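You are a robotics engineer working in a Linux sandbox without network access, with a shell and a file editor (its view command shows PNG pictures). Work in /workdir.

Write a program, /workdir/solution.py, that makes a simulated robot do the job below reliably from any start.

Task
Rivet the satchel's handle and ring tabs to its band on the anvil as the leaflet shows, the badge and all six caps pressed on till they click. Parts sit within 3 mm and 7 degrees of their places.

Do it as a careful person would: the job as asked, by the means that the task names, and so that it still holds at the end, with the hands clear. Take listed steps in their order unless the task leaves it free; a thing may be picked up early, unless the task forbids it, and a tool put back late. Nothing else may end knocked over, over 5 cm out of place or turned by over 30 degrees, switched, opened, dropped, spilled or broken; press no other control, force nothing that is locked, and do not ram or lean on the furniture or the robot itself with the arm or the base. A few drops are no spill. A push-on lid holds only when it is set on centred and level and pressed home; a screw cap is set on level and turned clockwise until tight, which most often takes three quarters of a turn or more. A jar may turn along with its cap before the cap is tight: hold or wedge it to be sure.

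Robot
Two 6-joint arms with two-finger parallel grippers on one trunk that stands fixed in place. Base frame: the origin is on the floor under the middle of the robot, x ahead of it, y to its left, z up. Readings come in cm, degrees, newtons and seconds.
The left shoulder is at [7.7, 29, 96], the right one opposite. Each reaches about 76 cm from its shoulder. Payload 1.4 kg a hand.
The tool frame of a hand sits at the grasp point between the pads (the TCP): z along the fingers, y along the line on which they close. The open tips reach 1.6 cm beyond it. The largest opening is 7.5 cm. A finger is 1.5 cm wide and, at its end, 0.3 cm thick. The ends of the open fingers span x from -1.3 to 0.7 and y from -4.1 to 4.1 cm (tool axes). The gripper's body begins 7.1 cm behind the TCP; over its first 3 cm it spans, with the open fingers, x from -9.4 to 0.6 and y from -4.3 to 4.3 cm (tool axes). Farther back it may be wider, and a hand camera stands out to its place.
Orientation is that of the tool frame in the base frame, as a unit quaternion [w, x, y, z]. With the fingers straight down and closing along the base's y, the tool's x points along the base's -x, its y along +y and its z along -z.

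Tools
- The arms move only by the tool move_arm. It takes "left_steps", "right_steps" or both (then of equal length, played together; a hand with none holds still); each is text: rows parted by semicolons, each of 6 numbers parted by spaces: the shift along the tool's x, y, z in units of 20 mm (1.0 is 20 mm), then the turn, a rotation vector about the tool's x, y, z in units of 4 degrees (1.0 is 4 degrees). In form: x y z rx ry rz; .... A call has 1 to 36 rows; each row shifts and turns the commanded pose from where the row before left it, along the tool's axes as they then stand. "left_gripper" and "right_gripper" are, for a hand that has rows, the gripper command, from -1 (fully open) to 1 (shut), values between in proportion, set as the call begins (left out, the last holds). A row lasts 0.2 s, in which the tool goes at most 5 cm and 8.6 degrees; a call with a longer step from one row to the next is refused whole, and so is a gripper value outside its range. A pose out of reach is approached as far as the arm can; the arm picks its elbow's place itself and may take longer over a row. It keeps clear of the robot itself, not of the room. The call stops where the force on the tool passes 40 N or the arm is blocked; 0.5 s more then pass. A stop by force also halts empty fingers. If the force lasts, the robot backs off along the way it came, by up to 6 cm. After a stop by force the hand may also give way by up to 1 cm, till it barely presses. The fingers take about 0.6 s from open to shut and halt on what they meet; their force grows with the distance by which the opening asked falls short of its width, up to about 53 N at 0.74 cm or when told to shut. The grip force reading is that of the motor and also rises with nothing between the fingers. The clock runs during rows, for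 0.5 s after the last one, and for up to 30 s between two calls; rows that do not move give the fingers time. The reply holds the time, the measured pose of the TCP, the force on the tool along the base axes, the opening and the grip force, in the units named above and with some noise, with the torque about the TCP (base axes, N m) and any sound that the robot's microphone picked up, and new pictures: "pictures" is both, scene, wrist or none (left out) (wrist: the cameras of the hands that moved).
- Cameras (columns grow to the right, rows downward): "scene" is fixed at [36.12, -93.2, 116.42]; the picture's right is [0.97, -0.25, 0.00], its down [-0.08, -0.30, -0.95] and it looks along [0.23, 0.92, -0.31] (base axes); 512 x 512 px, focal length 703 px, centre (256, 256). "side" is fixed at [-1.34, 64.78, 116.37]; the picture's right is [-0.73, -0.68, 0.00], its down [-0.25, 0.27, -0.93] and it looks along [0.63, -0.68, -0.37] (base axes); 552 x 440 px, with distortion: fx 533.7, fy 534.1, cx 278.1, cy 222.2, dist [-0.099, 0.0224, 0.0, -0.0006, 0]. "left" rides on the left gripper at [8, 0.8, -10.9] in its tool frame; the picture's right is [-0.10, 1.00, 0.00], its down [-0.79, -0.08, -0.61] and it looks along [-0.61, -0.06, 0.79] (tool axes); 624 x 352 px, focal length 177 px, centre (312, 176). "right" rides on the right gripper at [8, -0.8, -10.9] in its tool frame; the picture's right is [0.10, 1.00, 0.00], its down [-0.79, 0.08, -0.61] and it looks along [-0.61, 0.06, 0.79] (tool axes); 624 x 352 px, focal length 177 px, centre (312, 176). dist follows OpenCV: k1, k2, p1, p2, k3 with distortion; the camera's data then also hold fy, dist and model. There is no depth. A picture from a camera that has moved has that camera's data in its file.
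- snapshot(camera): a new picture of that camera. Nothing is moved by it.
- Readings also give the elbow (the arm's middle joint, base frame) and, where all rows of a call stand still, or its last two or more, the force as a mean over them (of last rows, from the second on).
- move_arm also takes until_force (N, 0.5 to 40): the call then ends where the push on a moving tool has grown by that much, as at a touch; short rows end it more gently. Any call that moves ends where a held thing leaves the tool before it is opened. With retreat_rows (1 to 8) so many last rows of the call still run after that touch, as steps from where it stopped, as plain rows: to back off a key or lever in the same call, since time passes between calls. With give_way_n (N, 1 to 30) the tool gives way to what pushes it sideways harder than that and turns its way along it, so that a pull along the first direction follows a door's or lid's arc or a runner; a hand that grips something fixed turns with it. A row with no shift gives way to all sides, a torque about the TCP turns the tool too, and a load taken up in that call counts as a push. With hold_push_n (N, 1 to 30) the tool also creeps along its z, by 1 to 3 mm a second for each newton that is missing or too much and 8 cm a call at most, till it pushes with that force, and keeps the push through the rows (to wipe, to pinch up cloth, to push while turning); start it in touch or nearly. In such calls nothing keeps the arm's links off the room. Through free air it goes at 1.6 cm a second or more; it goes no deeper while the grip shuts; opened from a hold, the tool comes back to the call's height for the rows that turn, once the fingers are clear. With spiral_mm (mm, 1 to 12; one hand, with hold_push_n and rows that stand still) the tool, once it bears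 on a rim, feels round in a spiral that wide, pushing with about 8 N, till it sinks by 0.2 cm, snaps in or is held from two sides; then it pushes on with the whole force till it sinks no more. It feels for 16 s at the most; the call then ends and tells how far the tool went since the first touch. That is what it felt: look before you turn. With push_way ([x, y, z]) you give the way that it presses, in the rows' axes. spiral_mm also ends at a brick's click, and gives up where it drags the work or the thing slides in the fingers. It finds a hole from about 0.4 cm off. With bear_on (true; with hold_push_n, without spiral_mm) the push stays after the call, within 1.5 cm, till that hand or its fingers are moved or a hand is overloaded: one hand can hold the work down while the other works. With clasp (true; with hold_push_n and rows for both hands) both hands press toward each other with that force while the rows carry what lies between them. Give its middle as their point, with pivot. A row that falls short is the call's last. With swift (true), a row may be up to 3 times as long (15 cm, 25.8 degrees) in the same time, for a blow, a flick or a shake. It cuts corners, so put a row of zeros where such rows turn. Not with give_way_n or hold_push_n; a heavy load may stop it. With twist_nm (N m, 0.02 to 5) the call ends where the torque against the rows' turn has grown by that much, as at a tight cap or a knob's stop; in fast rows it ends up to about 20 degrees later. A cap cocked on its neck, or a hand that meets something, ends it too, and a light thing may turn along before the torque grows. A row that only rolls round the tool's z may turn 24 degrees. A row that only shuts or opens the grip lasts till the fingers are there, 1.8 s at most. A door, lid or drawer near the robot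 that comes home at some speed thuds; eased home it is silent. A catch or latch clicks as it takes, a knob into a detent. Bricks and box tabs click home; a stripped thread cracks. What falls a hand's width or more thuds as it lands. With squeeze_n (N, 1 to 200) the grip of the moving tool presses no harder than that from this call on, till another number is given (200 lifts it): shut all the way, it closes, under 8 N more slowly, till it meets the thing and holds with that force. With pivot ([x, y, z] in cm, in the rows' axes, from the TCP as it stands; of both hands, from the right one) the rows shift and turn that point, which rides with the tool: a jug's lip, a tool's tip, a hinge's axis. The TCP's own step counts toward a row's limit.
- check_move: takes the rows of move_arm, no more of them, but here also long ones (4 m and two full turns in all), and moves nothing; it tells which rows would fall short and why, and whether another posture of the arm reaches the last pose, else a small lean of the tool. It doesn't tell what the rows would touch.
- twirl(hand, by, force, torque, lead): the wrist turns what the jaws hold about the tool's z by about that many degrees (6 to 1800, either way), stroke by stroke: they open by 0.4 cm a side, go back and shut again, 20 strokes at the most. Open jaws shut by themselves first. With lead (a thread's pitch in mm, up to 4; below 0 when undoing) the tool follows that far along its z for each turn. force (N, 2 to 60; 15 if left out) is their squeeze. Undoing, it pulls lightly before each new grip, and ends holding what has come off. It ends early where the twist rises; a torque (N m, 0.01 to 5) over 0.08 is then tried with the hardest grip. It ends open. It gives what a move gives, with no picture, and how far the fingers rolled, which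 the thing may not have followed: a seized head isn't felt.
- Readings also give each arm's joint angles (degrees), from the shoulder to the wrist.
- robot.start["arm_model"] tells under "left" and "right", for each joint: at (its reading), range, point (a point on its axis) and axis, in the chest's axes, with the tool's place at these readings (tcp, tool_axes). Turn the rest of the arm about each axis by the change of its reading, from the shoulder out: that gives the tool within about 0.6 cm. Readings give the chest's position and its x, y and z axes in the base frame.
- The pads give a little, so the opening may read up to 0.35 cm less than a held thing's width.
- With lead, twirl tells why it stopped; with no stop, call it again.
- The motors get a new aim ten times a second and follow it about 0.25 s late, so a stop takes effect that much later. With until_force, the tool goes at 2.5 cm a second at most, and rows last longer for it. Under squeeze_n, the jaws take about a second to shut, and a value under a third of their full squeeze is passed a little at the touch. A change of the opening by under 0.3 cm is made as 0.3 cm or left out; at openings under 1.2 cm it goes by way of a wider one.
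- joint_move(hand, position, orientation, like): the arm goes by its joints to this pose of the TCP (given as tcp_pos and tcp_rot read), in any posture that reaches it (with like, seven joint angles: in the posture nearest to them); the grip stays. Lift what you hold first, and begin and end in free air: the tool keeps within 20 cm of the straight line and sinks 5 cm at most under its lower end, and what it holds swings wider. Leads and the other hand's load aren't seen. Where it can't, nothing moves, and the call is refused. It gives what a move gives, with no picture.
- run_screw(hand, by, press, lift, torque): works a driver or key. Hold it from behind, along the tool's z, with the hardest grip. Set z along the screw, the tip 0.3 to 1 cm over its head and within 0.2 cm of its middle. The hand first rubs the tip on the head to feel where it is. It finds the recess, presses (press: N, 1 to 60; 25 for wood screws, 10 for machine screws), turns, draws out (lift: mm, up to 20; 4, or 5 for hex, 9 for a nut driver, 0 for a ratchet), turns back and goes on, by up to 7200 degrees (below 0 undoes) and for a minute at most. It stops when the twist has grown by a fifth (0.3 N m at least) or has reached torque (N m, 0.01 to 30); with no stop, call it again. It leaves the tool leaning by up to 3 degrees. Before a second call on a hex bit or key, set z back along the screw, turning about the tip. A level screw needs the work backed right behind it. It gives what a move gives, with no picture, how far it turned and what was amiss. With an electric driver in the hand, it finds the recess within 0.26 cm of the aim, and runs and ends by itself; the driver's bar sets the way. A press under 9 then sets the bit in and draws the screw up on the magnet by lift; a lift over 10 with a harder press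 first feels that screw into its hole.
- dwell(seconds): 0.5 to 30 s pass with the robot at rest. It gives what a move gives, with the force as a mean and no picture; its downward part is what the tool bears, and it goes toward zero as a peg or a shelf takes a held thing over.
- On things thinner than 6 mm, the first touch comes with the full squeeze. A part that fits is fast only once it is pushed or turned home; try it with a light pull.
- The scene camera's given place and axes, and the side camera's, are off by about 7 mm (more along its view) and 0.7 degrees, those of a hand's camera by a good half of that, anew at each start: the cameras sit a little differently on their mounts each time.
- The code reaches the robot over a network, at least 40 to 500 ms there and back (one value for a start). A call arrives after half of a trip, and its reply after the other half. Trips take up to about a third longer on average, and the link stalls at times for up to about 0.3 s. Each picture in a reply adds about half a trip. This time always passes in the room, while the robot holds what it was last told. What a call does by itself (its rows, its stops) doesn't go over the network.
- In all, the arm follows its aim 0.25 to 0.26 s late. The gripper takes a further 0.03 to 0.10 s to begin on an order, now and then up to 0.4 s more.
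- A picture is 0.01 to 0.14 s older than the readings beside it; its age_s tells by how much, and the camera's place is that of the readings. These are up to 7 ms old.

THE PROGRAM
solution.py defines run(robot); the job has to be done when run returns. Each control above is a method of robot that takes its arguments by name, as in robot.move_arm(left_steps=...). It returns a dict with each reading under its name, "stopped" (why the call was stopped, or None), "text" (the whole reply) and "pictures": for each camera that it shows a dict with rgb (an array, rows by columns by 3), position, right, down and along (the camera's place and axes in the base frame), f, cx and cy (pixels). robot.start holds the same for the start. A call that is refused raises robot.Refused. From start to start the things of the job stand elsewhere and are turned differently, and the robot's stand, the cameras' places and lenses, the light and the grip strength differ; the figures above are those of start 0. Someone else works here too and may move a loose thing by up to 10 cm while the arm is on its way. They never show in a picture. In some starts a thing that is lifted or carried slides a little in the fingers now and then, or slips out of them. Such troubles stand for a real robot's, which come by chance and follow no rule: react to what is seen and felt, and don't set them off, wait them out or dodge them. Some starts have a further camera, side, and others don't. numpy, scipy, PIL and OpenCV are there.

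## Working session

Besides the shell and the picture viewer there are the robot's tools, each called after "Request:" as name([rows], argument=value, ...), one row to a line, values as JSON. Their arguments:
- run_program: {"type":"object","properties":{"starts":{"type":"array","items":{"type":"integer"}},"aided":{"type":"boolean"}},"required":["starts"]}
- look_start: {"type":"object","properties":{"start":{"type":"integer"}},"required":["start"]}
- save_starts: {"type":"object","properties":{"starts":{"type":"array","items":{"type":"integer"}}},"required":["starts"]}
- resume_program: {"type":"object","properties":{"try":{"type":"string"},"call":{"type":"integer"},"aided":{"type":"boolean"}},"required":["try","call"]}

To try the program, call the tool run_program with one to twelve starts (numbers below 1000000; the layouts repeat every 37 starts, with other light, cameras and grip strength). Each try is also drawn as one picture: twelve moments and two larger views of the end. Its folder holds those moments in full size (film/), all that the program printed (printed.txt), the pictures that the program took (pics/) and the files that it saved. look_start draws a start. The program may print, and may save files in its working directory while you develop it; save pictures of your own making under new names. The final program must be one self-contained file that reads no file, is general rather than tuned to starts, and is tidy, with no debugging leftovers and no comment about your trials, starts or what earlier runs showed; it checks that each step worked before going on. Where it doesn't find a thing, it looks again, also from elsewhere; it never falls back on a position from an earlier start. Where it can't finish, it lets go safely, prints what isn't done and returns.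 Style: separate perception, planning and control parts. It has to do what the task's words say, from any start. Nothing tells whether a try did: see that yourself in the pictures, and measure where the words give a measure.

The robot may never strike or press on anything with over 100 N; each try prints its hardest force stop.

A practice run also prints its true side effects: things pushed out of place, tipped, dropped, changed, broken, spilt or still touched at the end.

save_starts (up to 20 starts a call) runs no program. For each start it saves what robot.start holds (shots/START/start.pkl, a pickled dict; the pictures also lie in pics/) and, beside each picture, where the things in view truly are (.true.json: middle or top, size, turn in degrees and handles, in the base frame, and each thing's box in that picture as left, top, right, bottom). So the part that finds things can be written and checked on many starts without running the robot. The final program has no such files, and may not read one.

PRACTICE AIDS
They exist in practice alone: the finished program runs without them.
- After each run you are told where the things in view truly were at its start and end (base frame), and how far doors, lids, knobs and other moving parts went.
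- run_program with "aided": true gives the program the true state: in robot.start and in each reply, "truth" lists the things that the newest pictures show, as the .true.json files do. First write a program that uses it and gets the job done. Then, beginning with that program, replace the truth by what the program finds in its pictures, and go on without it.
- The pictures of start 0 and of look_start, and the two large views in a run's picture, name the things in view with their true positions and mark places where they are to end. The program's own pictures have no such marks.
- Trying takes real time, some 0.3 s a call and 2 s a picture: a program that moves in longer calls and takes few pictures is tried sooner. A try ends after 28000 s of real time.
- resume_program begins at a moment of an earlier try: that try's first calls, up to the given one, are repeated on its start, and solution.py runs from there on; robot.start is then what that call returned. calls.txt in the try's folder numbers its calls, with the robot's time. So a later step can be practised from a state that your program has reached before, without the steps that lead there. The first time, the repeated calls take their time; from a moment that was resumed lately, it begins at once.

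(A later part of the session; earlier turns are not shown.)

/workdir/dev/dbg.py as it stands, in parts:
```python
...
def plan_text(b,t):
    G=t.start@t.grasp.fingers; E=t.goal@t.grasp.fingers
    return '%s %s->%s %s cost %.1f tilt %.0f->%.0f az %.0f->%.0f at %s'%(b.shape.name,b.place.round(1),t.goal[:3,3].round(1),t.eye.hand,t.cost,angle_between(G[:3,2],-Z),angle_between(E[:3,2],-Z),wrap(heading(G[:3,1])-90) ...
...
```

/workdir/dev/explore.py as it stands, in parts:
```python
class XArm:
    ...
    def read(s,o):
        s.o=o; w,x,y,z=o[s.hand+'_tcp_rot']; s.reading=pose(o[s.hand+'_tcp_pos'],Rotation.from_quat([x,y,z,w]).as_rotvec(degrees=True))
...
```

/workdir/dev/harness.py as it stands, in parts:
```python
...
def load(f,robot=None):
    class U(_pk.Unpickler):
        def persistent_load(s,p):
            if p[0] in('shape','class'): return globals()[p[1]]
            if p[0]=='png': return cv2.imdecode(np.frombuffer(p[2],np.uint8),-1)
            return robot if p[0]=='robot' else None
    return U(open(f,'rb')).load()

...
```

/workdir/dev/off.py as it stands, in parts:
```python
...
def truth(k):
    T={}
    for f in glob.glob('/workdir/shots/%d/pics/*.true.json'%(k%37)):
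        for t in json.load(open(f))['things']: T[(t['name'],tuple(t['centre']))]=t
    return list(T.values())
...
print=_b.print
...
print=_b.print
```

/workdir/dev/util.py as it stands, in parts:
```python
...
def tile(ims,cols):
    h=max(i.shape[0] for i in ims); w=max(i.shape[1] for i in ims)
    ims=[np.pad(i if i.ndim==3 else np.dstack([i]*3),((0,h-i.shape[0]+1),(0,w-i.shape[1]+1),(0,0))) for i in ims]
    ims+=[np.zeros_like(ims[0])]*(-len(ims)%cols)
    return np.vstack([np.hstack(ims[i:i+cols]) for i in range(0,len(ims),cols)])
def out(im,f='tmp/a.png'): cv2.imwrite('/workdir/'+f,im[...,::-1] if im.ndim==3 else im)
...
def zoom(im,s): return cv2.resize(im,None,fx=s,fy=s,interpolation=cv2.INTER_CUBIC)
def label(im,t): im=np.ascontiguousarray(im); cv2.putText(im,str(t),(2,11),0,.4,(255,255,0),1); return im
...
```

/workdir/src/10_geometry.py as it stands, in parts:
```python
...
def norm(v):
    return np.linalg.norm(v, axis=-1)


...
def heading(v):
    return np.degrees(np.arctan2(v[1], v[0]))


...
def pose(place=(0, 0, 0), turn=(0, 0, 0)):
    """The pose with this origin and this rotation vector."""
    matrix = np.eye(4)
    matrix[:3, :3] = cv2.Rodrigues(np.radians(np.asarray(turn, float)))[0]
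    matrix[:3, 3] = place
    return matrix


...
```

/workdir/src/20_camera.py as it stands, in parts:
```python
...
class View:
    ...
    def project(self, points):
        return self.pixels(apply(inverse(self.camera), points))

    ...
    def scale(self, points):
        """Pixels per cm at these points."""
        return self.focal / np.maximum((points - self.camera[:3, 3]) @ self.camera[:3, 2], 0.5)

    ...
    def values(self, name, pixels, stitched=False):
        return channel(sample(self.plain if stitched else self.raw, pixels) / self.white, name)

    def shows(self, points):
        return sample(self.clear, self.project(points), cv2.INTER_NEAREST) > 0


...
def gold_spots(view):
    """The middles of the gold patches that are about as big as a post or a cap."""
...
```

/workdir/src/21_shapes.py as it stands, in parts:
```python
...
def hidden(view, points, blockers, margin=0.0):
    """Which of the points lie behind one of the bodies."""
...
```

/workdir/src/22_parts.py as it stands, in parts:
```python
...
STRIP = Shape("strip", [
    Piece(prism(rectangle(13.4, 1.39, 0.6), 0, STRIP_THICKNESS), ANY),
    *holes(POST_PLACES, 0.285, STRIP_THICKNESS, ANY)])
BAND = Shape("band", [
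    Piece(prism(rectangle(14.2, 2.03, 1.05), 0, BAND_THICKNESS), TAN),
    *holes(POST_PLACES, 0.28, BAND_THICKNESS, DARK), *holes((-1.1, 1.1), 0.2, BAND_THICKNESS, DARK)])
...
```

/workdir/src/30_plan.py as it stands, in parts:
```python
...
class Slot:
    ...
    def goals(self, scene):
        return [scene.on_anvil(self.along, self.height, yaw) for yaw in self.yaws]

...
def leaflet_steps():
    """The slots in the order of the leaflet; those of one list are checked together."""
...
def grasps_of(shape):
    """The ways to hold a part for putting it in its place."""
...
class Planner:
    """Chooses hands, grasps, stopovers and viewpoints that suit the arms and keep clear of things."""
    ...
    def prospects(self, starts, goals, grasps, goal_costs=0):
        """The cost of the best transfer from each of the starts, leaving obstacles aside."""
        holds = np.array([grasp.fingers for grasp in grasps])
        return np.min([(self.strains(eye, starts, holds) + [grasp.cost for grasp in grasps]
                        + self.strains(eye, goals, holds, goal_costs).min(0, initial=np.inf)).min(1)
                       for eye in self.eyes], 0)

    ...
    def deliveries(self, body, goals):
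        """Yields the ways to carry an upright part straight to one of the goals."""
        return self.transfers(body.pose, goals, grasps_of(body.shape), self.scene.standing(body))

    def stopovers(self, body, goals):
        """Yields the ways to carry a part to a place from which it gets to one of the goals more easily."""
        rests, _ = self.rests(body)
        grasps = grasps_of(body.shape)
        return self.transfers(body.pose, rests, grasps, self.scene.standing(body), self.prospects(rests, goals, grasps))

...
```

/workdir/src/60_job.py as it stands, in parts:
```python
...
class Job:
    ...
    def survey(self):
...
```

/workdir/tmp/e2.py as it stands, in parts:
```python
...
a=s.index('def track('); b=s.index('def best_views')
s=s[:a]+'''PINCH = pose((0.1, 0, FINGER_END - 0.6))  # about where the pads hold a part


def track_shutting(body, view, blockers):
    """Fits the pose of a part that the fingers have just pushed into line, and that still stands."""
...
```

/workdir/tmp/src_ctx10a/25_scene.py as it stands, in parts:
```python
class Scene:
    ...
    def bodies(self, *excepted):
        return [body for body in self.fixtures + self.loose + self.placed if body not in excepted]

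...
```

View /workdir/runs/044_start31/pics/000_side.png

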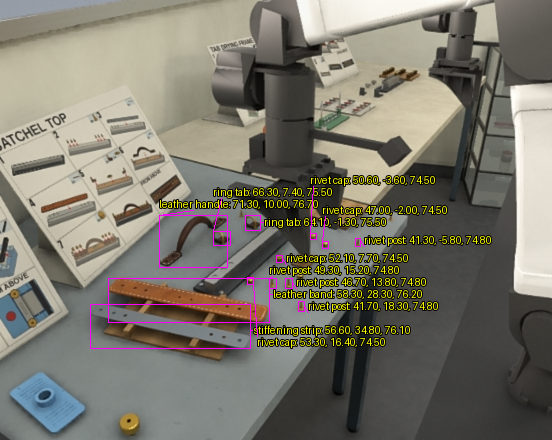

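```bash
cd /workdir && cat tmp/plan.py; python3 - <<'E'
exec(open('/workdir/dev/off.py').read())
for k in range(37):
    T=truth(k); a=[t for t in T if 'anvil' in t['name']]
    A=np.array(a[0]['centre']) if a else np.zeros(3)
    S=[t for t in T if t['name'] in('stiffening strip','leather band')]
    far=[(t['name'].split()[-1],np.round(np.array(t['centre'])[:2]-A[:2]).astype(int).tolist()) for t in T if t['name'] in ('rivet post','rivet cap','ring tab','leather handle') and t['centre'][0]>A[0]+8]
    print(k,A[:2],a and a[0]['yaw'],[(t['centre'][:2],t['yaw']) for t in S],far)
E
```

```text
exec(open('/workdir/dev/off.py').read())
import sys,time
from multiprocessing import Pool
def one(d):
    S=load(d+'/survey.pkl'); sc=S['sc']; eyes=list({v.eye:0 for v in S['V']}); P=Planner(sc,eyes); slots=[s for st in leaflet_steps() for s in st]; o=[]
    for b in sc.loose:
        goals=[g for s in slots if s.shape is b.shape for g in s.goals(sc)]
        if tilt_of(b.pose)>35: t=next(P.rightings(b),None); k='R'
        else:
            t=next(P.deliveries(b,goals),None); k='D'
            if t is None or t.cost>9:
                c=t and round(t.cost); t=next(P.stopovers(b,goals),None); k='D%s S'%c
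        if t is None or t.cost>9 or 'S' in k: o.append('%s(%.0f,%.0f) %s%s'%(b.shape.name,*b.place[:2],k,t and round(t.cost)))
    for s in slots:
        if s.shape in ROUND:
            c=P.prospects([pose((35,-15,74)),pose((35,15,74))],s.goals(sc),grasps_of(s.shape)).min()
            if c>4: o.append('slot %s %.1f: %.0f'%(s.shape.name,s.along,c))
    return d.split('_')[1]+': '+'; '.join(o)
with Pool(2) as p:
    for l in p.imap(one,[d for a in sys.argv[1:] for d in sorted(glob.glob('/workdir/runs/'+a))]): print(l)
0 [0. 0.] [] [([53.3, 29.8], 10.0), ([54.5, 23.2], 10.0)] [('post', [62, -20]), ('post', [44, -19]), ('post', [57, -24]), ('post', [61, -14]), ('post', [35, -8]), ('post', [66, -17]), ('handle', [70, 3]), ('tab', [40, 13]), ('tab', [58, 6]), ('cap', [69, -24]), ('cap', [48, 8]), ('cap', [34, -25]), ('cap', [48, 3]), ('cap', [61, -7])]
1 [0. 0.] [] [([39.6, 39.3], -16.0), ([37.7, 32.9], -16.0)] [('post', [29, -4]), ('post', [57, -8]), ('post', [41, 0]), ('post', [30, -8]), ('post', [42, -18]), ('post', [33, -22]), ('handle', [54, 6]), ('tab', [28, 15]), ('tab', [37, 18]), ('cap', [56, -14]), ('cap', [25, 2]), ('cap', [26, -19]), ('cap', [36, -4]), ('cap', [50, -13])]
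2 [0. 0.] [] [([52.0, 33.8], -11.0), ([50.8, 27.2], -11.0)] [('post', [28, -23]), ('post', [39, 9]), ('post', [58, -6]), ('post', [36, -7]), ('post', [37, 12]), ('post', [56, -12]), ('handle', [60, 9]), ('tab', [44, 45]), ('tab', [30, 2]), ('cap', [64, -15]), ('cap', [39, 16]), ('cap', [39, -4]), ('cap', [29, -19]), ('cap', [53, 16])]
3 [0. 0.] [] [([48.4, 37.7], -6.0), ([47.7, 31.0], -6.0)] [('post', [35, 5]), ('post', [53, -18]), ('post', [46, -14]), ('post', [32, 19]), ('post', [41, 2]), ('post', [41, -1]), ('handle', [64, -5]), ('tab', [28, -10]), ('tab', [43, 20]), ('cap', [56, 7]), ('cap', [35, -4]), ('cap', [45, -2]), ('cap', [59, 10]), ('cap', [30, -17])]
4 [0. 0.] [] [([47.9, 24.6], -12.0), ([46.5, 18.0], -12.0)] [('post', [32, -9]), ('post', [54, -29]), ('post', [58, -29]), ('post', [44, -27]), ('post', [29, -23]), ('post', [51, -27]), ('handle', [60, -13]), ('tab', [30, -32]), ('tab', [36, 8]), ('cap', [40, -22]), ('cap', [54, -14]), ('cap', [34, -14]), ('cap', [53, -23]), ('cap', [38, -17])]
5 [0. 0.] [] [([59.6, 30.1], -20.0), ([57.4, 23.8], -20.0)] [('post', [46, -28]), ('post', [48, -9]), ('post', [57, -28]), ('post', [38, 8]), ('post', [40, -21]), ('post', [48, 6]), ('handle', [71, 5]), ('tab', [43, 7]), ('tab', [63, 0]), ('cap', [41, -3]), ('cap', [41, -10]), ('cap', [65, -6]), ('cap', [68, -20]), ('cap', [50, -6])]
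6 [0. 0.] [] [([41.1, 44.5], -11.0), ([39.7, 38.0], -11.0)] [('post', [28, -13]), ('post', [46, -9]), ('post', [29, 6]), ('post', [47, 18]), ('post', [41, 22]), ('post', [26, -18]), ('handle', [57, 13]), ('tab', [35, 24]), ('tab', [36, 7]), ('cap', [58, -9]), ('cap', [53, -7]), ('cap', [57, -13]), ('cap', [27, 0]), ('cap', [46, 10])]
7 [0. 0.] [] [([44.3, 39.3], 12.0), ([45.7, 32.8], 12.0)] [('post', [37, 10]), ('post', [57, -6]), ('post', [40, -3]), ('post', [37, -12]), ('post', [45, 0]), ('handle', [64, 0]), ('tab', [58, 16]), ('tab', [36, 23]), ('cap', [68, -18]), ('cap', [51, -20]), ('cap', [35, 0]), ('cap', [41, 0]), ('cap', [45, 16]), ('cap', [59, -21])]
8 [0. 0.] [] [([41.2, 42.5], 18.0), ([43.2, 36.2], 18.0)] [('post', [26, 23]), ('post', [25, 18]), ('post', [40, 3]), ('post', [29, 3]), ('post', [33, -18]), ('post', [41, -2]), ('handle', [53, -2]), ('tab', [32, 18]), ('tab', [32, 26]), ('cap', [54, -15]), ('cap', [45, 20]), ('cap', [47, 6]), ('cap', [54, 13]), ('cap', [26, 9])]
9 [0. 0.] [] [([40.8, 40.4], 7.0), ([41.6, 33.8], 7.0)] [('post', [43, 2]), ('post', [42, -4]), ('post', [34, 2]), ('post', [45, -5]), ('post', [31, -16]), ('post', [54, -14]), ('handle', [56, 14]), ('tab', [64, 21]), ('tab', [59, -2]), ('cap', [61, 2]), ('cap', [41, 17]), ('cap', [54, -6]), ('cap', [52, 16]), ('cap', [32, 12])]
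10 [0. 0.] [] [([40.6, 22.9], -3.0), ([40.2, 16.3], -3.0)] [('post', [40, -3]), ('post', [57, -15]), ('post', [25, -28]), ('post', [49, -5]), ('post', [56, -24]), ('post', [27, -35]), ('handle', [57, -2]), ('tab', [33, -7]), ('tab', [34, 1]), ('cap', [51, -22]), ('cap', [27, -31]), ('cap', [48, -15]), ('cap', [36, -30]), ('cap', [52, -18])]
11 [0. 0.] [] [([41.9, 34.6], 6.0), ([42.6, 27.9], 6.0)] [('post', [37, 6]), ('post', [38, -10]), ('post', [58, -26]), ('post', [28, -25]), ('post', [28, 3]), ('post', [52, -11]), ('handle', [58, 0]), ('tab', [65, -6]), ('tab', [69, 8]), ('cap', [35, 3]), ('cap', [54, -23]), ('cap', [32, -25]), ('cap', [62, 0]), ('cap', [33, -12])]
12 [0. 0.] [] [([49.3, 39.1], -13.0), ([47.8, 32.5], -13.0)] [('post', [64, 2]), ('post', [34, -1]), ('post', [46, -3]), ('post', [36, -6]), ('post', [34, -22]), ('post', [41, -1]), ('handle', [54, 12]), ('tab', [37, 13]), ('tab', [30, -15]), ('cap', [40, 9]), ('cap', [36, 3]), ('cap', [56, -10]), ('cap', [46, 3]), ('cap', [40, -23])]
13 [0. 0.] [] [([37.2, 35.2], -24.0), ([34.5, 29.1], -24.0)] [('post', [31, -20]), ('post', [40, 2]), ('post', [39, -13]), ('post', [38, -10]), ('post', [31, -10]), ('post', [55, -17]), ('handle', [51, 8]), ('tab', [62, 5]), ('tab', [27, 10]), ('cap', [27, -6]), ('cap', [30, -4]), ('cap', [45, -8]), ('cap', [52, -20]), ('cap', [58, -4])]
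14 [0. 0.] [] [([50.4, 38.4], -14.0), ([48.7, 31.9], -14.0)] [('post', [36, 15]), ('post', [48, -3]), ('post', [36, -14]), ('post', [35, -6]), ('post', [38, -9]), ('post', [48, 4]), ('handle', [59, 9]), ('tab', [38, -2]), ('tab', [43, 6]), ('cap', [67, -17]), ('cap', [59, -12]), ('cap', [50, 12]), ('cap', [66, 10]), ('cap', [42, -13])]
15 [0. 0.] [] [([39.9, 36.8], 4.0), ([40.3, 30.1], 4.0)] [('post', [27, -22]), ('post', [28, -3]), ('handle', [56, 9]), ('tab', [61, 25]), ('tab', [34, 12]), ('cap', [52, 1]), ('cap', [40, 1]), ('cap', [33, -13]), ('cap', [59, -14]), ('cap', [39, 10])]
16 [0. 0.] [] [([31.3, 35.9], -10.0), ([30.0, 29.3], -10.0)] [('post', [43, -18]), ('post', [28, 14]), ('post', [36, -5]), ('post', [23, 1]), ('post', [43, 9]), ('post', [21, -10]), ('handle', [49, 6]), ('tab', [31, 9]), ('tab', [21, 13]), ('cap', [40, 10]), ('cap', [50, -23]), ('cap', [19, -5]), ('cap', [56, 10]), ('cap', [36, 1])]
17 [0. 0.] [] [([39.9, 38.2], 5.0), ([40.5, 31.5], 5.0)] [('post', [32, -14]), ('post', [37, 9]), ('post', [60, -13]), ('post', [52, -6]), ('post', [46, -11]), ('post', [28, 8]), ('handle', [63, 5]), ('tab', [53, 12]), ('tab', [31, -8]), ('cap', [33, 12]), ('cap', [31, 20]), ('cap', [42, -1]), ('cap', [58, -21]), ('cap', [55, 19])]
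18 [0. 0.] [] [([42.4, 34.7], -29.0), ([39.2, 28.8], -29.0)] [('post', [47, -17]), ('post', [38, 2]), ('post', [24, -27]), ('post', [30, -15]), ('post', [54, -21]), ('handle', [49, -5]), ('tab', [33, 5]), ('tab', [26, -8]), ('cap', [51, 16]), ('cap', [50, -23]), ('cap', [53, 11]), ('cap', [49, 8]), ('cap', [36, 10]), ('cap', [33, -22])]
19 [0. 0.] [] [([39.5, 25.8], -2.0), ([39.2, 19.1], -2.0)] [('post', [52, -19]), ('post', [28, -21]), ('post', [38, 1]), ('post', [56, -17]), ('handle', [52, -3]), ('tab', [35, -4]), ('tab', [60, -11]), ('cap', [57, 6]), ('cap', [34, -16]), ('cap', [27, -13]), ('cap', [47, 5]), ('cap', [48, -14]), ('cap', [57, -22])]
20 [0. 0.] [] [([42.3, 44.6], -9.0), ([41.3, 37.9], -9.0)] [('post', [37, 28]), ('post', [41, 0]), ('post', [28, 8]), ('post', [31, 18]), ('post', [55, 16]), ('handle', [58, 1]), ('tab', [36, 23]), ('tab', [41, 16]), ('cap', [28, -13]), ('cap', [59, 20]), ('cap', [32, -4]), ('cap', [34, 14]), ('cap', [64, 22]), ('cap', [32, -7])]
21 [0. 0.] [] [([39.5, 25.7], 15.0), ([41.3, 19.3], 15.0)] [('post', [39, -37]), ('post', [31, -8]), ('post', [36, -20]), ('post', [28, -12]), ('post', [42, -15]), ('post', [30, -27]), ('handle', [48, -4]), ('tab', [31, -17]), ('tab', [66, -2]), ('cap', [35, 7]), ('cap', [65, -20]), ('cap', [29, -22]), ('cap', [68, -11]), ('cap', [53, -16])]
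22 [0. 0.] [] [([46.1, 31.9], 6.0), ([46.7, 25.2], 6.0)] [('post', [40, -14]), ('post', [27, -23]), ('post', [30, -2]), ('post', [31, -7]), ('post', [43, -28]), ('post', [41, -4]), ('handle', [57, -13]), ('tab', [58, 2]), ('tab', [58, 10]), ('cap', [38, -10]), ('cap', [36, 8]), ('cap', [30, -17]), ('cap', [51, -28]), ('cap', [31, -23])]
23 [0. 0.] [] [([40.0, 36.3], -22.0), ([37.5, 30.1], -22.0)] [('post', [40, 9]), ('post', [35, 12]), ('post', [53, -22]), ('post', [37, -22]), ('post', [61, -4]), ('post', [34, -9]), ('handle', [54, 11]), ('tab', [26, -11]), ('tab', [57, -8]), ('cap', [53, -14]), ('cap', [28, -6]), ('cap', [24, -17]), ('cap', [53, -17]), ('cap', [36, 0])]
24 [0. 0.] [] [([35.7, 36.9], -10.0), ([34.4, 30.3], -10.0)] [('post', [54, 7]), ('post', [39, -9]), ('post', [44, -19]), ('post', [36, -1]), ('post', [30, 4]), ('post', [50, -14]), ('handle', [47, 9]), ('tab', [40, 46]), ('tab', [21, 19]), ('cap', [56, 1]), ('cap', [35, -5]), ('cap', [45, -6]), ('cap', [32, 15]), ('cap', [21, -1])]
25 [0. 0.] [] [([71.3, 25.0], -44.0), ([66.7, 20.1], -44.0)] [('post', [65, -2]), ('post', [71, -9]), ('handle', [44, 7]), ('tab', [56, 9]), ('tab', [64, -9]), ('cap', [54, -20]), ('cap', [33, -4]), ('cap', [50, -32]), ('cap', [41, -7]), ('cap', [57, -27]), ('cap', [61, -13])]
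26 [0. 0.] [] [([45.9, 37.3], 4.0), ([46.3, 30.6], 4.0)] [('post', [32, 17]), ('post', [30, -10]), ('post', [27, -19]), ('post', [52, -19]), ('post', [30, 2]), ('post', [51, -4]), ('handle', [59, 10]), ('tab', [39, 18]), ('tab', [40, 9]), ('cap', [31, -20]), ('cap', [56, -6]), ('cap', [41, -4]), ('cap', [27, -1]), ('cap', [51, -8])]
27 [0. 0.] [] [([54.9, 21.3], -3.0), ([54.6, 14.6], -3.0)] [('post', [63, -20]), ('post', [43, -13]), ('post', [55, -33]), ('post', [40, -6]), ('post', [38, -2]), ('post', [49, -20]), ('handle', [73, -7]), ('tab', [40, -17]), ('tab', [41, -30]), ('cap', [64, -11]), ('cap', [46, -17]), ('cap', [41, -25]), ('cap', [67, -33]), ('cap', [39, -36])]
28 [0. 0.] [] [([52.5, 27.4], -18.0), ([50.4, 21.0], -18.0)] [('post', [64, -16]), ('post', [46, -4]), ('post', [61, -32]), ('post', [53, -18]), ('post', [37, -27]), ('post', [62, -22]), ('handle', [67, -2]), ('tab', [60, 6]), ('tab', [45, 5]), ('cap', [60, -6]), ('cap', [47, -17]), ('cap', [60, -15]), ('cap', [35, -17]), ('cap', [34, -8])]
29 [0. 0.] [] [([43.7, 35.8], 14.0), ([45.3, 29.3], 14.0)] [('post', [41, 12]), ('post', [27, -18]), ('post', [30, -6]), ('post', [29, -16]), ('post', [57, -18]), ('post', [54, 4]), ('handle', [59, -3]), ('tab', [49, 47]), ('tab', [30, 4]), ('cap', [41, 20]), ('cap', [53, -12]), ('cap', [40, -6]), ('cap', [54, 10]), ('cap', [46, 17])]
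30 [0. 0.] [] [([38.1, 37.9], -3.0), ([37.8, 31.2], -3.0)] [('post', [35, 19]), ('post', [25, 8]), ('post', [26, -7]), ('post', [40, 13]), ('post', [59, 7]), ('post', [42, -10]), ('handle', [51, 12]), ('tab', [30, 22]), ('tab', [28, 15]), ('cap', [59, -12]), ('cap', [34, -4]), ('cap', [29, -7]), ('cap', [30, 5]), ('cap', [24, -18])]
31 [0. 0.] [] [([56.6, 34.8], 14.0), ([58.3, 28.3], 14.0)] [('post', [47, 14]), ('post', [39, -20]), ('post', [49, 15]), ('post', [69, -4]), ('post', [42, 18]), ('post', [41, -6]), ('handle', [71, 10]), ('tab', [64, -1]), ('tab', [66, 7]), ('cap', [52, 8]), ('cap', [49, -10]), ('cap', [53, 16]), ('cap', [47, -2]), ('cap', [51, -4])]
32 [0. 0.] [] [([43.2, 38.7], 0.0), ([43.2, 32.0], 0.0)] [('post', [54, 4]), ('post', [64, -15]), ('post', [60, -7]), ('post', [70, -1]), ('post', [50, -22]), ('post', [50, -8]), ('handle', [59, 10]), ('tab', [35, 21]), ('tab', [68, 9]), ('cap', [57, -21]), ('cap', [40, -4]), ('cap', [55, -3]), ('cap', [36, 4]), ('cap', [54, 13])]
33 [0. 0.] [] [([39.4, 30.0], -7.0), ([38.7, 23.3], -7.0)] [('post', [22, 7]), ('post', [53, -25]), ('post', [49, -23]), ('post', [57, -20]), ('post', [28, -8]), ('handle', [63, 4]), ('tab', [36, 9]), ('tab', [29, 7]), ('cap', [29, 1]), ('cap', [30, -12]), ('cap', [26, -5]), ('cap', [26, -22]), ('cap', [54, -9]), ('cap', [36, 0])]
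34 [0. 0.] [] [([36.1, 24.8], -15.0), ([34.3, 18.3], -15.0)] [('post', [34, -38]), ('post', [24, -23]), ('post', [32, -14]), ('post', [43, -6]), ('post', [36, -7]), ('post', [20, -17]), ('handle', [52, -18]), ('tab', [50, -3]), ('tab', [45, -10]), ('cap', [22, -8]), ('cap', [31, -9]), ('cap', [21, -30]), ('cap', [30, 1]), ('cap', [36, -16])]
35 [0. 0.] [] [([41.3, 22.6], 16.0), ([43.2, 16.2], 16.0)] [('post', [53, -11]), ('post', [38, -9]), ('post', [51, -33]), ('post', [63, -16]), ('post', [47, -32]), ('post', [45, -22]), ('handle', [55, -17]), ('tab', [54, 3]), ('tab', [64, -21]), ('cap', [29, -6]), ('cap', [57, -3]), ('cap', [62, -33]), ('cap', [61, 0]), ('cap', [29, -22])]
36 [0. 0.] [] [([35.6, 35.8], 13.0), ([37.1, 29.3], 13.0)] [('post', [54, -16]), ('post', [36, 13]), ('post', [26, 4]), ('post', [43, -14]), ('post', [49, -21]), ('handle', [57, 4]), ('tab', [26, -6]), ('tab', [30, 20]), ('cap', [50, 6]), ('cap', [52, -1]), ('cap', [61, -13]), ('cap', [25, -20]), ('cap', [35, -7]), ('cap', [52, -8])]
```

```bash
cd /workdir && cat > tmp/t.py <<'E'
exec(open('/workdir/dev/off.py').read())
S=load('/workdir/runs/042_start31/survey.pkl'); sc=S['sc']; V=S['V']; eyes=list({v.eye:0 for v in V})
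job=load('/workdir/runs/042_start31/end.pkl')['job']
for s,name in ((sc,'survey'),(job.scene,'end')):
    P=Planner(s,eyes); print(name,[(b.shape.name,b.place,round(heading(b.pose[:3,0]))) for b in s.bodies() if b.shape.radius>5])
    for shape,k in ((STRIP,2),(BAND,3)):
        b=[b for b in s.loose if b.shape is shape][0]; goals=leaflet_steps()[k][0].goals(s)
        print(P.prospects([b.pose],goals,grasps_of(shape)))
        t=next(P.deliveries(b,goals),None); print(t and plan_text(b,t))
        t=next(P.stopovers(b,goals),None); print(t and plan_text(b,t))
p=np.array([68.1,-3.7,74.45]); ims=[]
for i,v in enumerate(V):
    if v.shows(p) and v.scale(p)>5:
        g=gold_spots(v); d=norm(g-v.project(p)).min() if len(g) else 99
        print(i,v.eye.hand,'scale %.1f'%v.scale(p),v.project(p),'hidden',hidden(v,p[None],sc.bodies())[0],'spot %.1f'%d,'gold %.2f'%v.values('gold',v.project(p)))
        c=np.clip(v.project(p),30,[594,322]).astype(int); ims.append(label(zoom(v.raw[c[1]-30:c[1]+30,c[0]-30:c[0]+30],3),i))
out(tile(ims,6))
E
python3 tmp/t.py
```

```text
survey [('anvil', array([56.47,  9.21, 74.  ]), 90), ('rivet block', array([ 52.29, -16.1 ,  74.  ]), 88), ('rack', array([56.5 , 31.75, 74.  ]), 14), ('band', array([57.24, 28.66, 75.99]), 15), ('strip', array([55.57, 35.17, 76.03]), 14), ('handle', array([70.22, 10.22, 73.98]), 93)]
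[2.75]
strip [55.6 35.2 76. ]->[56.5  9.2 76.6] left cost 3.3 tilt 40->40 az 14->-90 at [-0.7  0.  -0. ]
strip [55.6 35.2 76. ]->[ 52.3 -16.1  75.2] left cost 8.4 tilt 40->40 az 14->-77 at [-7.7  0.  -0. ]
[2.77]
band [57.2 28.7 76. ]->[56.5  9.2 76.8] left cost 2.8 tilt 40->40 az 15->-90 at [-0.7  0.  -0. ]
band [57.2 28.7 76. ]->[ 52.3 -16.1  75.2] left cost 8.8 tilt 40->40 az 15->-77 at [-8.7  0.  -0. ]
end [('anvil', array([56.47,  9.21, 74.  ]), 90), ('rivet block', array([ 52.33, -16.13,  74.  ]), 88), ('rack', array([56.5 , 31.75, 74.  ]), 14), ('band', array([57.18, 28.75, 76.06]), 15), ('handle', array([70.29, 10.26, 73.88]), 93), ('strip', array([31.21, 49.17, 74.  ]), -6)]
[inf]
None
None
[2.77]
band [57.2 28.7 76.1]->[56.5  9.2 76.8] left cost 2.8 tilt 40->40 az 15->-90 at [-0.7  0.  -0. ]
band [57.2 28.7 76.1]->[ 52.3 -16.1  75.2] left cost 8.8 tilt 40->40 az 15->-77 at [-8.7  0.  -0. ]
3 right scale 5.4 [183.87 185.19] hidden False spot 102.1 gold 0.19
7 right scale 5.4 [482.18 192.69] hidden False spot 37.0 gold 0.21
17 left scale 5.8 [102.72 180.05] hidden False spot 24.9 gold 0.19
24 left scale 7.0 [190.28 156.2 ] hidden False spot 99.0 gold 0.23
26 left scale 9.5 [ 27.75 154.26] hidden True spot 53.6 gold -0.02
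28 left scale 6.1 [250.48 141.2 ] hidden True spot 50.0 gold -0.02
29 left scale 10.8 [540.25 102.03] hidden True spot 183.7 gold -0.01
30 left scale 12.0 [267.13  69.22] hidden False spot 99.0 gold 0.48
31 right scale 19.7 [236.67   0.  ] hidden False spot 99.0 gold 0.49
32 right scale 10.5 [425.45 128.32] hidden False spot 2.5 gold 0.42
33 right scale 8.4 [348.01 127.39] hidden False spot 4.1 gold 0.25
35 right scale 6.6 [212.87 123.21] hidden False spot 115.9 gold 0.12
```

View /workdir/tmp/a.png

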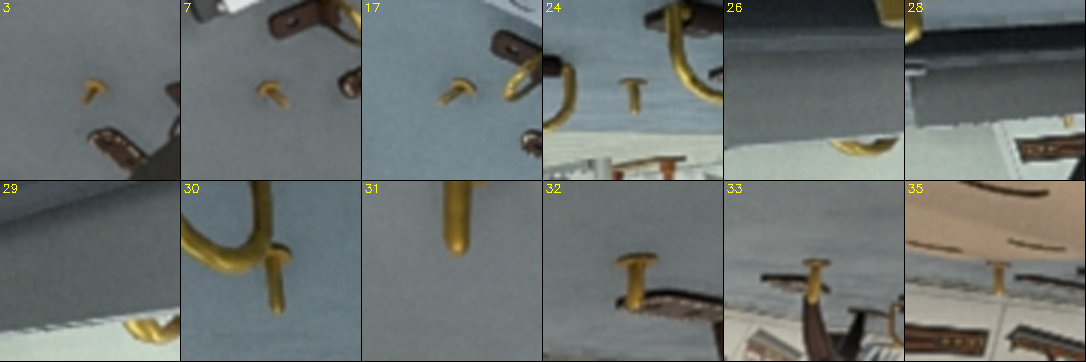

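```bash
cd /workdir && grep -n "gone \[(" runs/04[02]_start*/dev.txt | cut -c1-170 | head -40; ls runs/*/survey.pkl | wc -l; ls runs/*/survey.pkl | tr '\n' ' '; cat tmp/s1.py
```

```text
runs/040_start0/dev.txt:23:gone [('cap', array([60.51, -7.61, 73.92])), ('post', array([ 59.98, -14.55,  74.  ])), ('post', array([ 61.59, -20.96,  73.99])), ('post', arr
runs/040_start0/dev.txt:461:gone [('ring tab', array([57.39,  4.05, 73.99])), ('cap', array([60.37, -7.65, 73.94]))]
runs/040_start2/dev.txt:491:gone [('cap', array([38.25, -3.77, 74.  ]))]
runs/040_start25/dev.txt:17:gone [('post', array([ 55.1 , -24.99,  74.  ]))]
runs/040_start31/dev.txt:19:gone [('post', array([45.51, 14.01, 73.99]))]
runs/040_start31/dev.txt:26:gone [('post', array([40.04, -5.75, 73.97]))]
runs/040_start31/dev.txt:47:gone [('post', array([67.91, -3.58, 73.98]))]
runs/040_start4/dev.txt:9:gone [('ring tab', array([35.4 ,  8.63, 74.  ]))]
runs/040_start4/dev.txt:15:gone [('post', array([ 50.6 , -26.79,  73.93]))]
runs/040_start4/dev.txt:265:gone [('cap', array([ 54.23, -13.85,  73.96]))]
runs/040_start5/dev.txt:16:gone [('post', array([ 44.61, -28.25,  74.  ]))]
runs/040_start5/dev.txt:25:gone [('post', array([ 55.91, -28.62,  74.07])), ('cap', array([49.78, -6.59, 73.95]))]
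runs/040_start5/dev.txt:289:gone [('ring tab', array([62.76,  0.27, 73.88]))]
runs/040_start9/dev.txt:218:gone [('cap', array([51.24, 16.7 , 73.96]))]
runs/042_start0/dev.txt:182:gone [('ring tab', array([39.69, 12.42, 73.95]))]
runs/042_start0/dev.txt:185:gone [('badge', array([39.02,  2.27, 75.44]))]
runs/042_start0/dev.txt:192:gone [('cap', array([46.77,  2.31, 73.9 ]))]
runs/042_start0/dev.txt:259:gone [('cap', array([60.42, -7.59, 74.  ]))]
runs/042_start0/dev.txt:422:gone [('cap', array([ 35.43, -17.49,  74.02]))]
runs/042_start1/dev.txt:13:gone [('band', array([37.08, 33.92, 76.2 ])), ('cap', array([ 49.64, -13.3 ,  74.  ])), ('post', array([56.35, -7.96, 74.03]))]
runs/042_start1/dev.txt:17:gone [('post', array([29.17, -8.65, 73.98]))]
runs/042_start1/dev.txt:29:gone [('ring tab', array([28.13, 14.51, 74.09]))]
runs/042_start1/dev.txt:36:gone [('ring tab', array([28.15, 14.53, 74.05]))]
runs/042_start1/dev.txt:60:gone [('strip', array([38.84, 40.36, 76.04]))]
runs/042_start1/dev.txt:124:gone [('post', array([56.58, -8.37, 73.99])), ('post', array([34.  , -0.24, 74.1 ])), ('cap', array([ 54.85, -13.83,  74.01])), ('ring tab', a
runs/042_start1/dev.txt:133:gone [('post', array([ 32.32, -22.82,  74.01])), ('ring tab', array([28.02, 14.62, 74.04]))]
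runs/042_start1/dev.txt:142:gone [('badge', array([33.85,  6.77, 75.68])), ('ring tab', array([28.  , 14.62, 74.06]))]
runs/042_start1/dev.txt:177:gone [('ring tab', array([28.02, 14.58, 74.04]))]
runs/042_start1/dev.txt:188:gone [('ring tab', array([28.02, 14.58, 74.04]))]
runs/042_start1/dev.txt:199:gone [('ring tab', array([28.02, 14.58, 74.04]))]
runs/042_start1/dev.txt:211:gone [('handle', array([52.93,  6.34, 73.96])), ('ring tab', array([28.02, 14.58, 74.04]))]
runs/042_start1/dev.txt:223:gone [('handle', array([52.93,  6.34, 73.96])), ('ring tab', array([28.02, 14.58, 74.04]))]
runs/042_start1/dev.txt:235:gone [('handle', array([52.93,  6.35, 73.96])), ('ring tab', array([28.02, 14.58, 74.04]))]
runs/042_start2/dev.txt:9:gone [('ring tab', array([29.67,  1.86, 74.06]))]
runs/042_start2/dev.txt:15:gone [('strip', array([51.06, 33.74, 76.  ]))]
runs/042_start2/dev.txt:19:gone [('cap', array([52.21, 15.77, 73.93]))]
runs/042_start2/dev.txt:23:gone [('band', array([49.68, 28.16, 75.91]))]
runs/042_start2/dev.txt:683:gone [('ring tab', array([29.36,  1.99, 74.06]))]
runs/042_start21/dev.txt:9:gone [('badge', array([ 36.38, -14.34,  75.45]))]
runs/042_start21/dev.txt:13:gone [('post', array([ 38.17, -37.18,  75.26]))]
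36
runs/035_start4/survey.pkl runs/036_start3/survey.pkl runs/036_start4/survey.pkl runs/036_start5/survey.pkl runs/037_start0/survey.pkl runs/037_start25/survey.pkl runs/037_start3/survey.pkl runs/037_start4/survey.pkl runs/037_start5/survey.pkl runs/037_start6/survey.pkl runs/037_start8/survey.pkl runs/037_start9/survey.pkl runs/040_start0/survey.pkl runs/040_start1/survey.pkl runs/040_start13/survey.pkl runs/040_start16/survey.pkl runs/040_start2/survey.pkl runs/040_start25/survey.pkl runs/040_start3/survey.pkl runs/040_start31/survey.pkl runs/040_start4/survey.pkl runs/040_start5/survey.pkl runs/040_start8/survey.pkl runs/040_start9/survey.pkl runs/042_start0/survey.pkl runs/042_start1/survey.pkl runs/042_start16/survey.pkl runs/042_start2/survey.pkl runs/042_start21/survey.pkl runs/042_start25/survey.pkl runs/042_start3/survey.pkl runs/042_start31/survey.pkl runs/042_start4/survey.pkl runs/042_start5/survey.pkl runs/042_start8/survey.pkl runs/042_start9/survey.pkl exec(open('/workdir/dev/off.py').read())
import sys
for d in sys.argv[1:]:
  for f in sorted(glob.glob('/workdir/runs/'+d+'/survey.pkl')):
    k=int(f.split('start')[1].split('/')[0]); S=load(f); sc=S['sc']; T=truth(k); V=S['V']
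    names={v:k for k,v in _TN.items()}
    off=np.median([np.array(min([t for t in T if t['name']==_TN[b.shape.name]] or [dict(centre=[0,0,0])],key=lambda t:norm(np.array(t['centre'])-b.place))['centre'])-apply(b.pose,b.shape.middle) for b in sc.loose],0)
    o=[]
    for b in sc.loose:
        c=apply(b.pose,b.shape.middle)+off; L=[t for t in T if t['name'] in names]; t=min(L,key=lambda t:norm(np.array(t['centre'])-c)); e=np.array(t['centre'])-c
        if norm(e)<2.5 and (norm(e[:2])>.45 or names[t['name']]!=b.shape.name or abs(t['tilt']-tilt_of(b.pose))>30): o.append('%s(%.0f,%.0f)t%d=%s t%d %s'%(b.shape.name,*c[:2],tilt_of(b.pose),names[t['name']],t['tilt'],e.round(1)))
    miss=['%s(%.0f,%.0f,%.1f)'%(names[t['name']],*t['centre']) for t in T if t['name'] in names and min(norm(apply(b.pose,b.shape.middle)+off-t['centre']) for b in sc.loose)>1.5]
    print(f.split('/')[3],'views',len(V),sum(v.eye.hand=='left' for v in V[20:]),'n',len(sc.loose),'off',off.round(1),'WRONG',o,'MISSING',miss)
    for e in {v.eye:0 for v in V}: print('    ',e.hand,e.errors.round(2),'slack',np.std([v.slack for v in V if v.eye is e],0).round(2))
```

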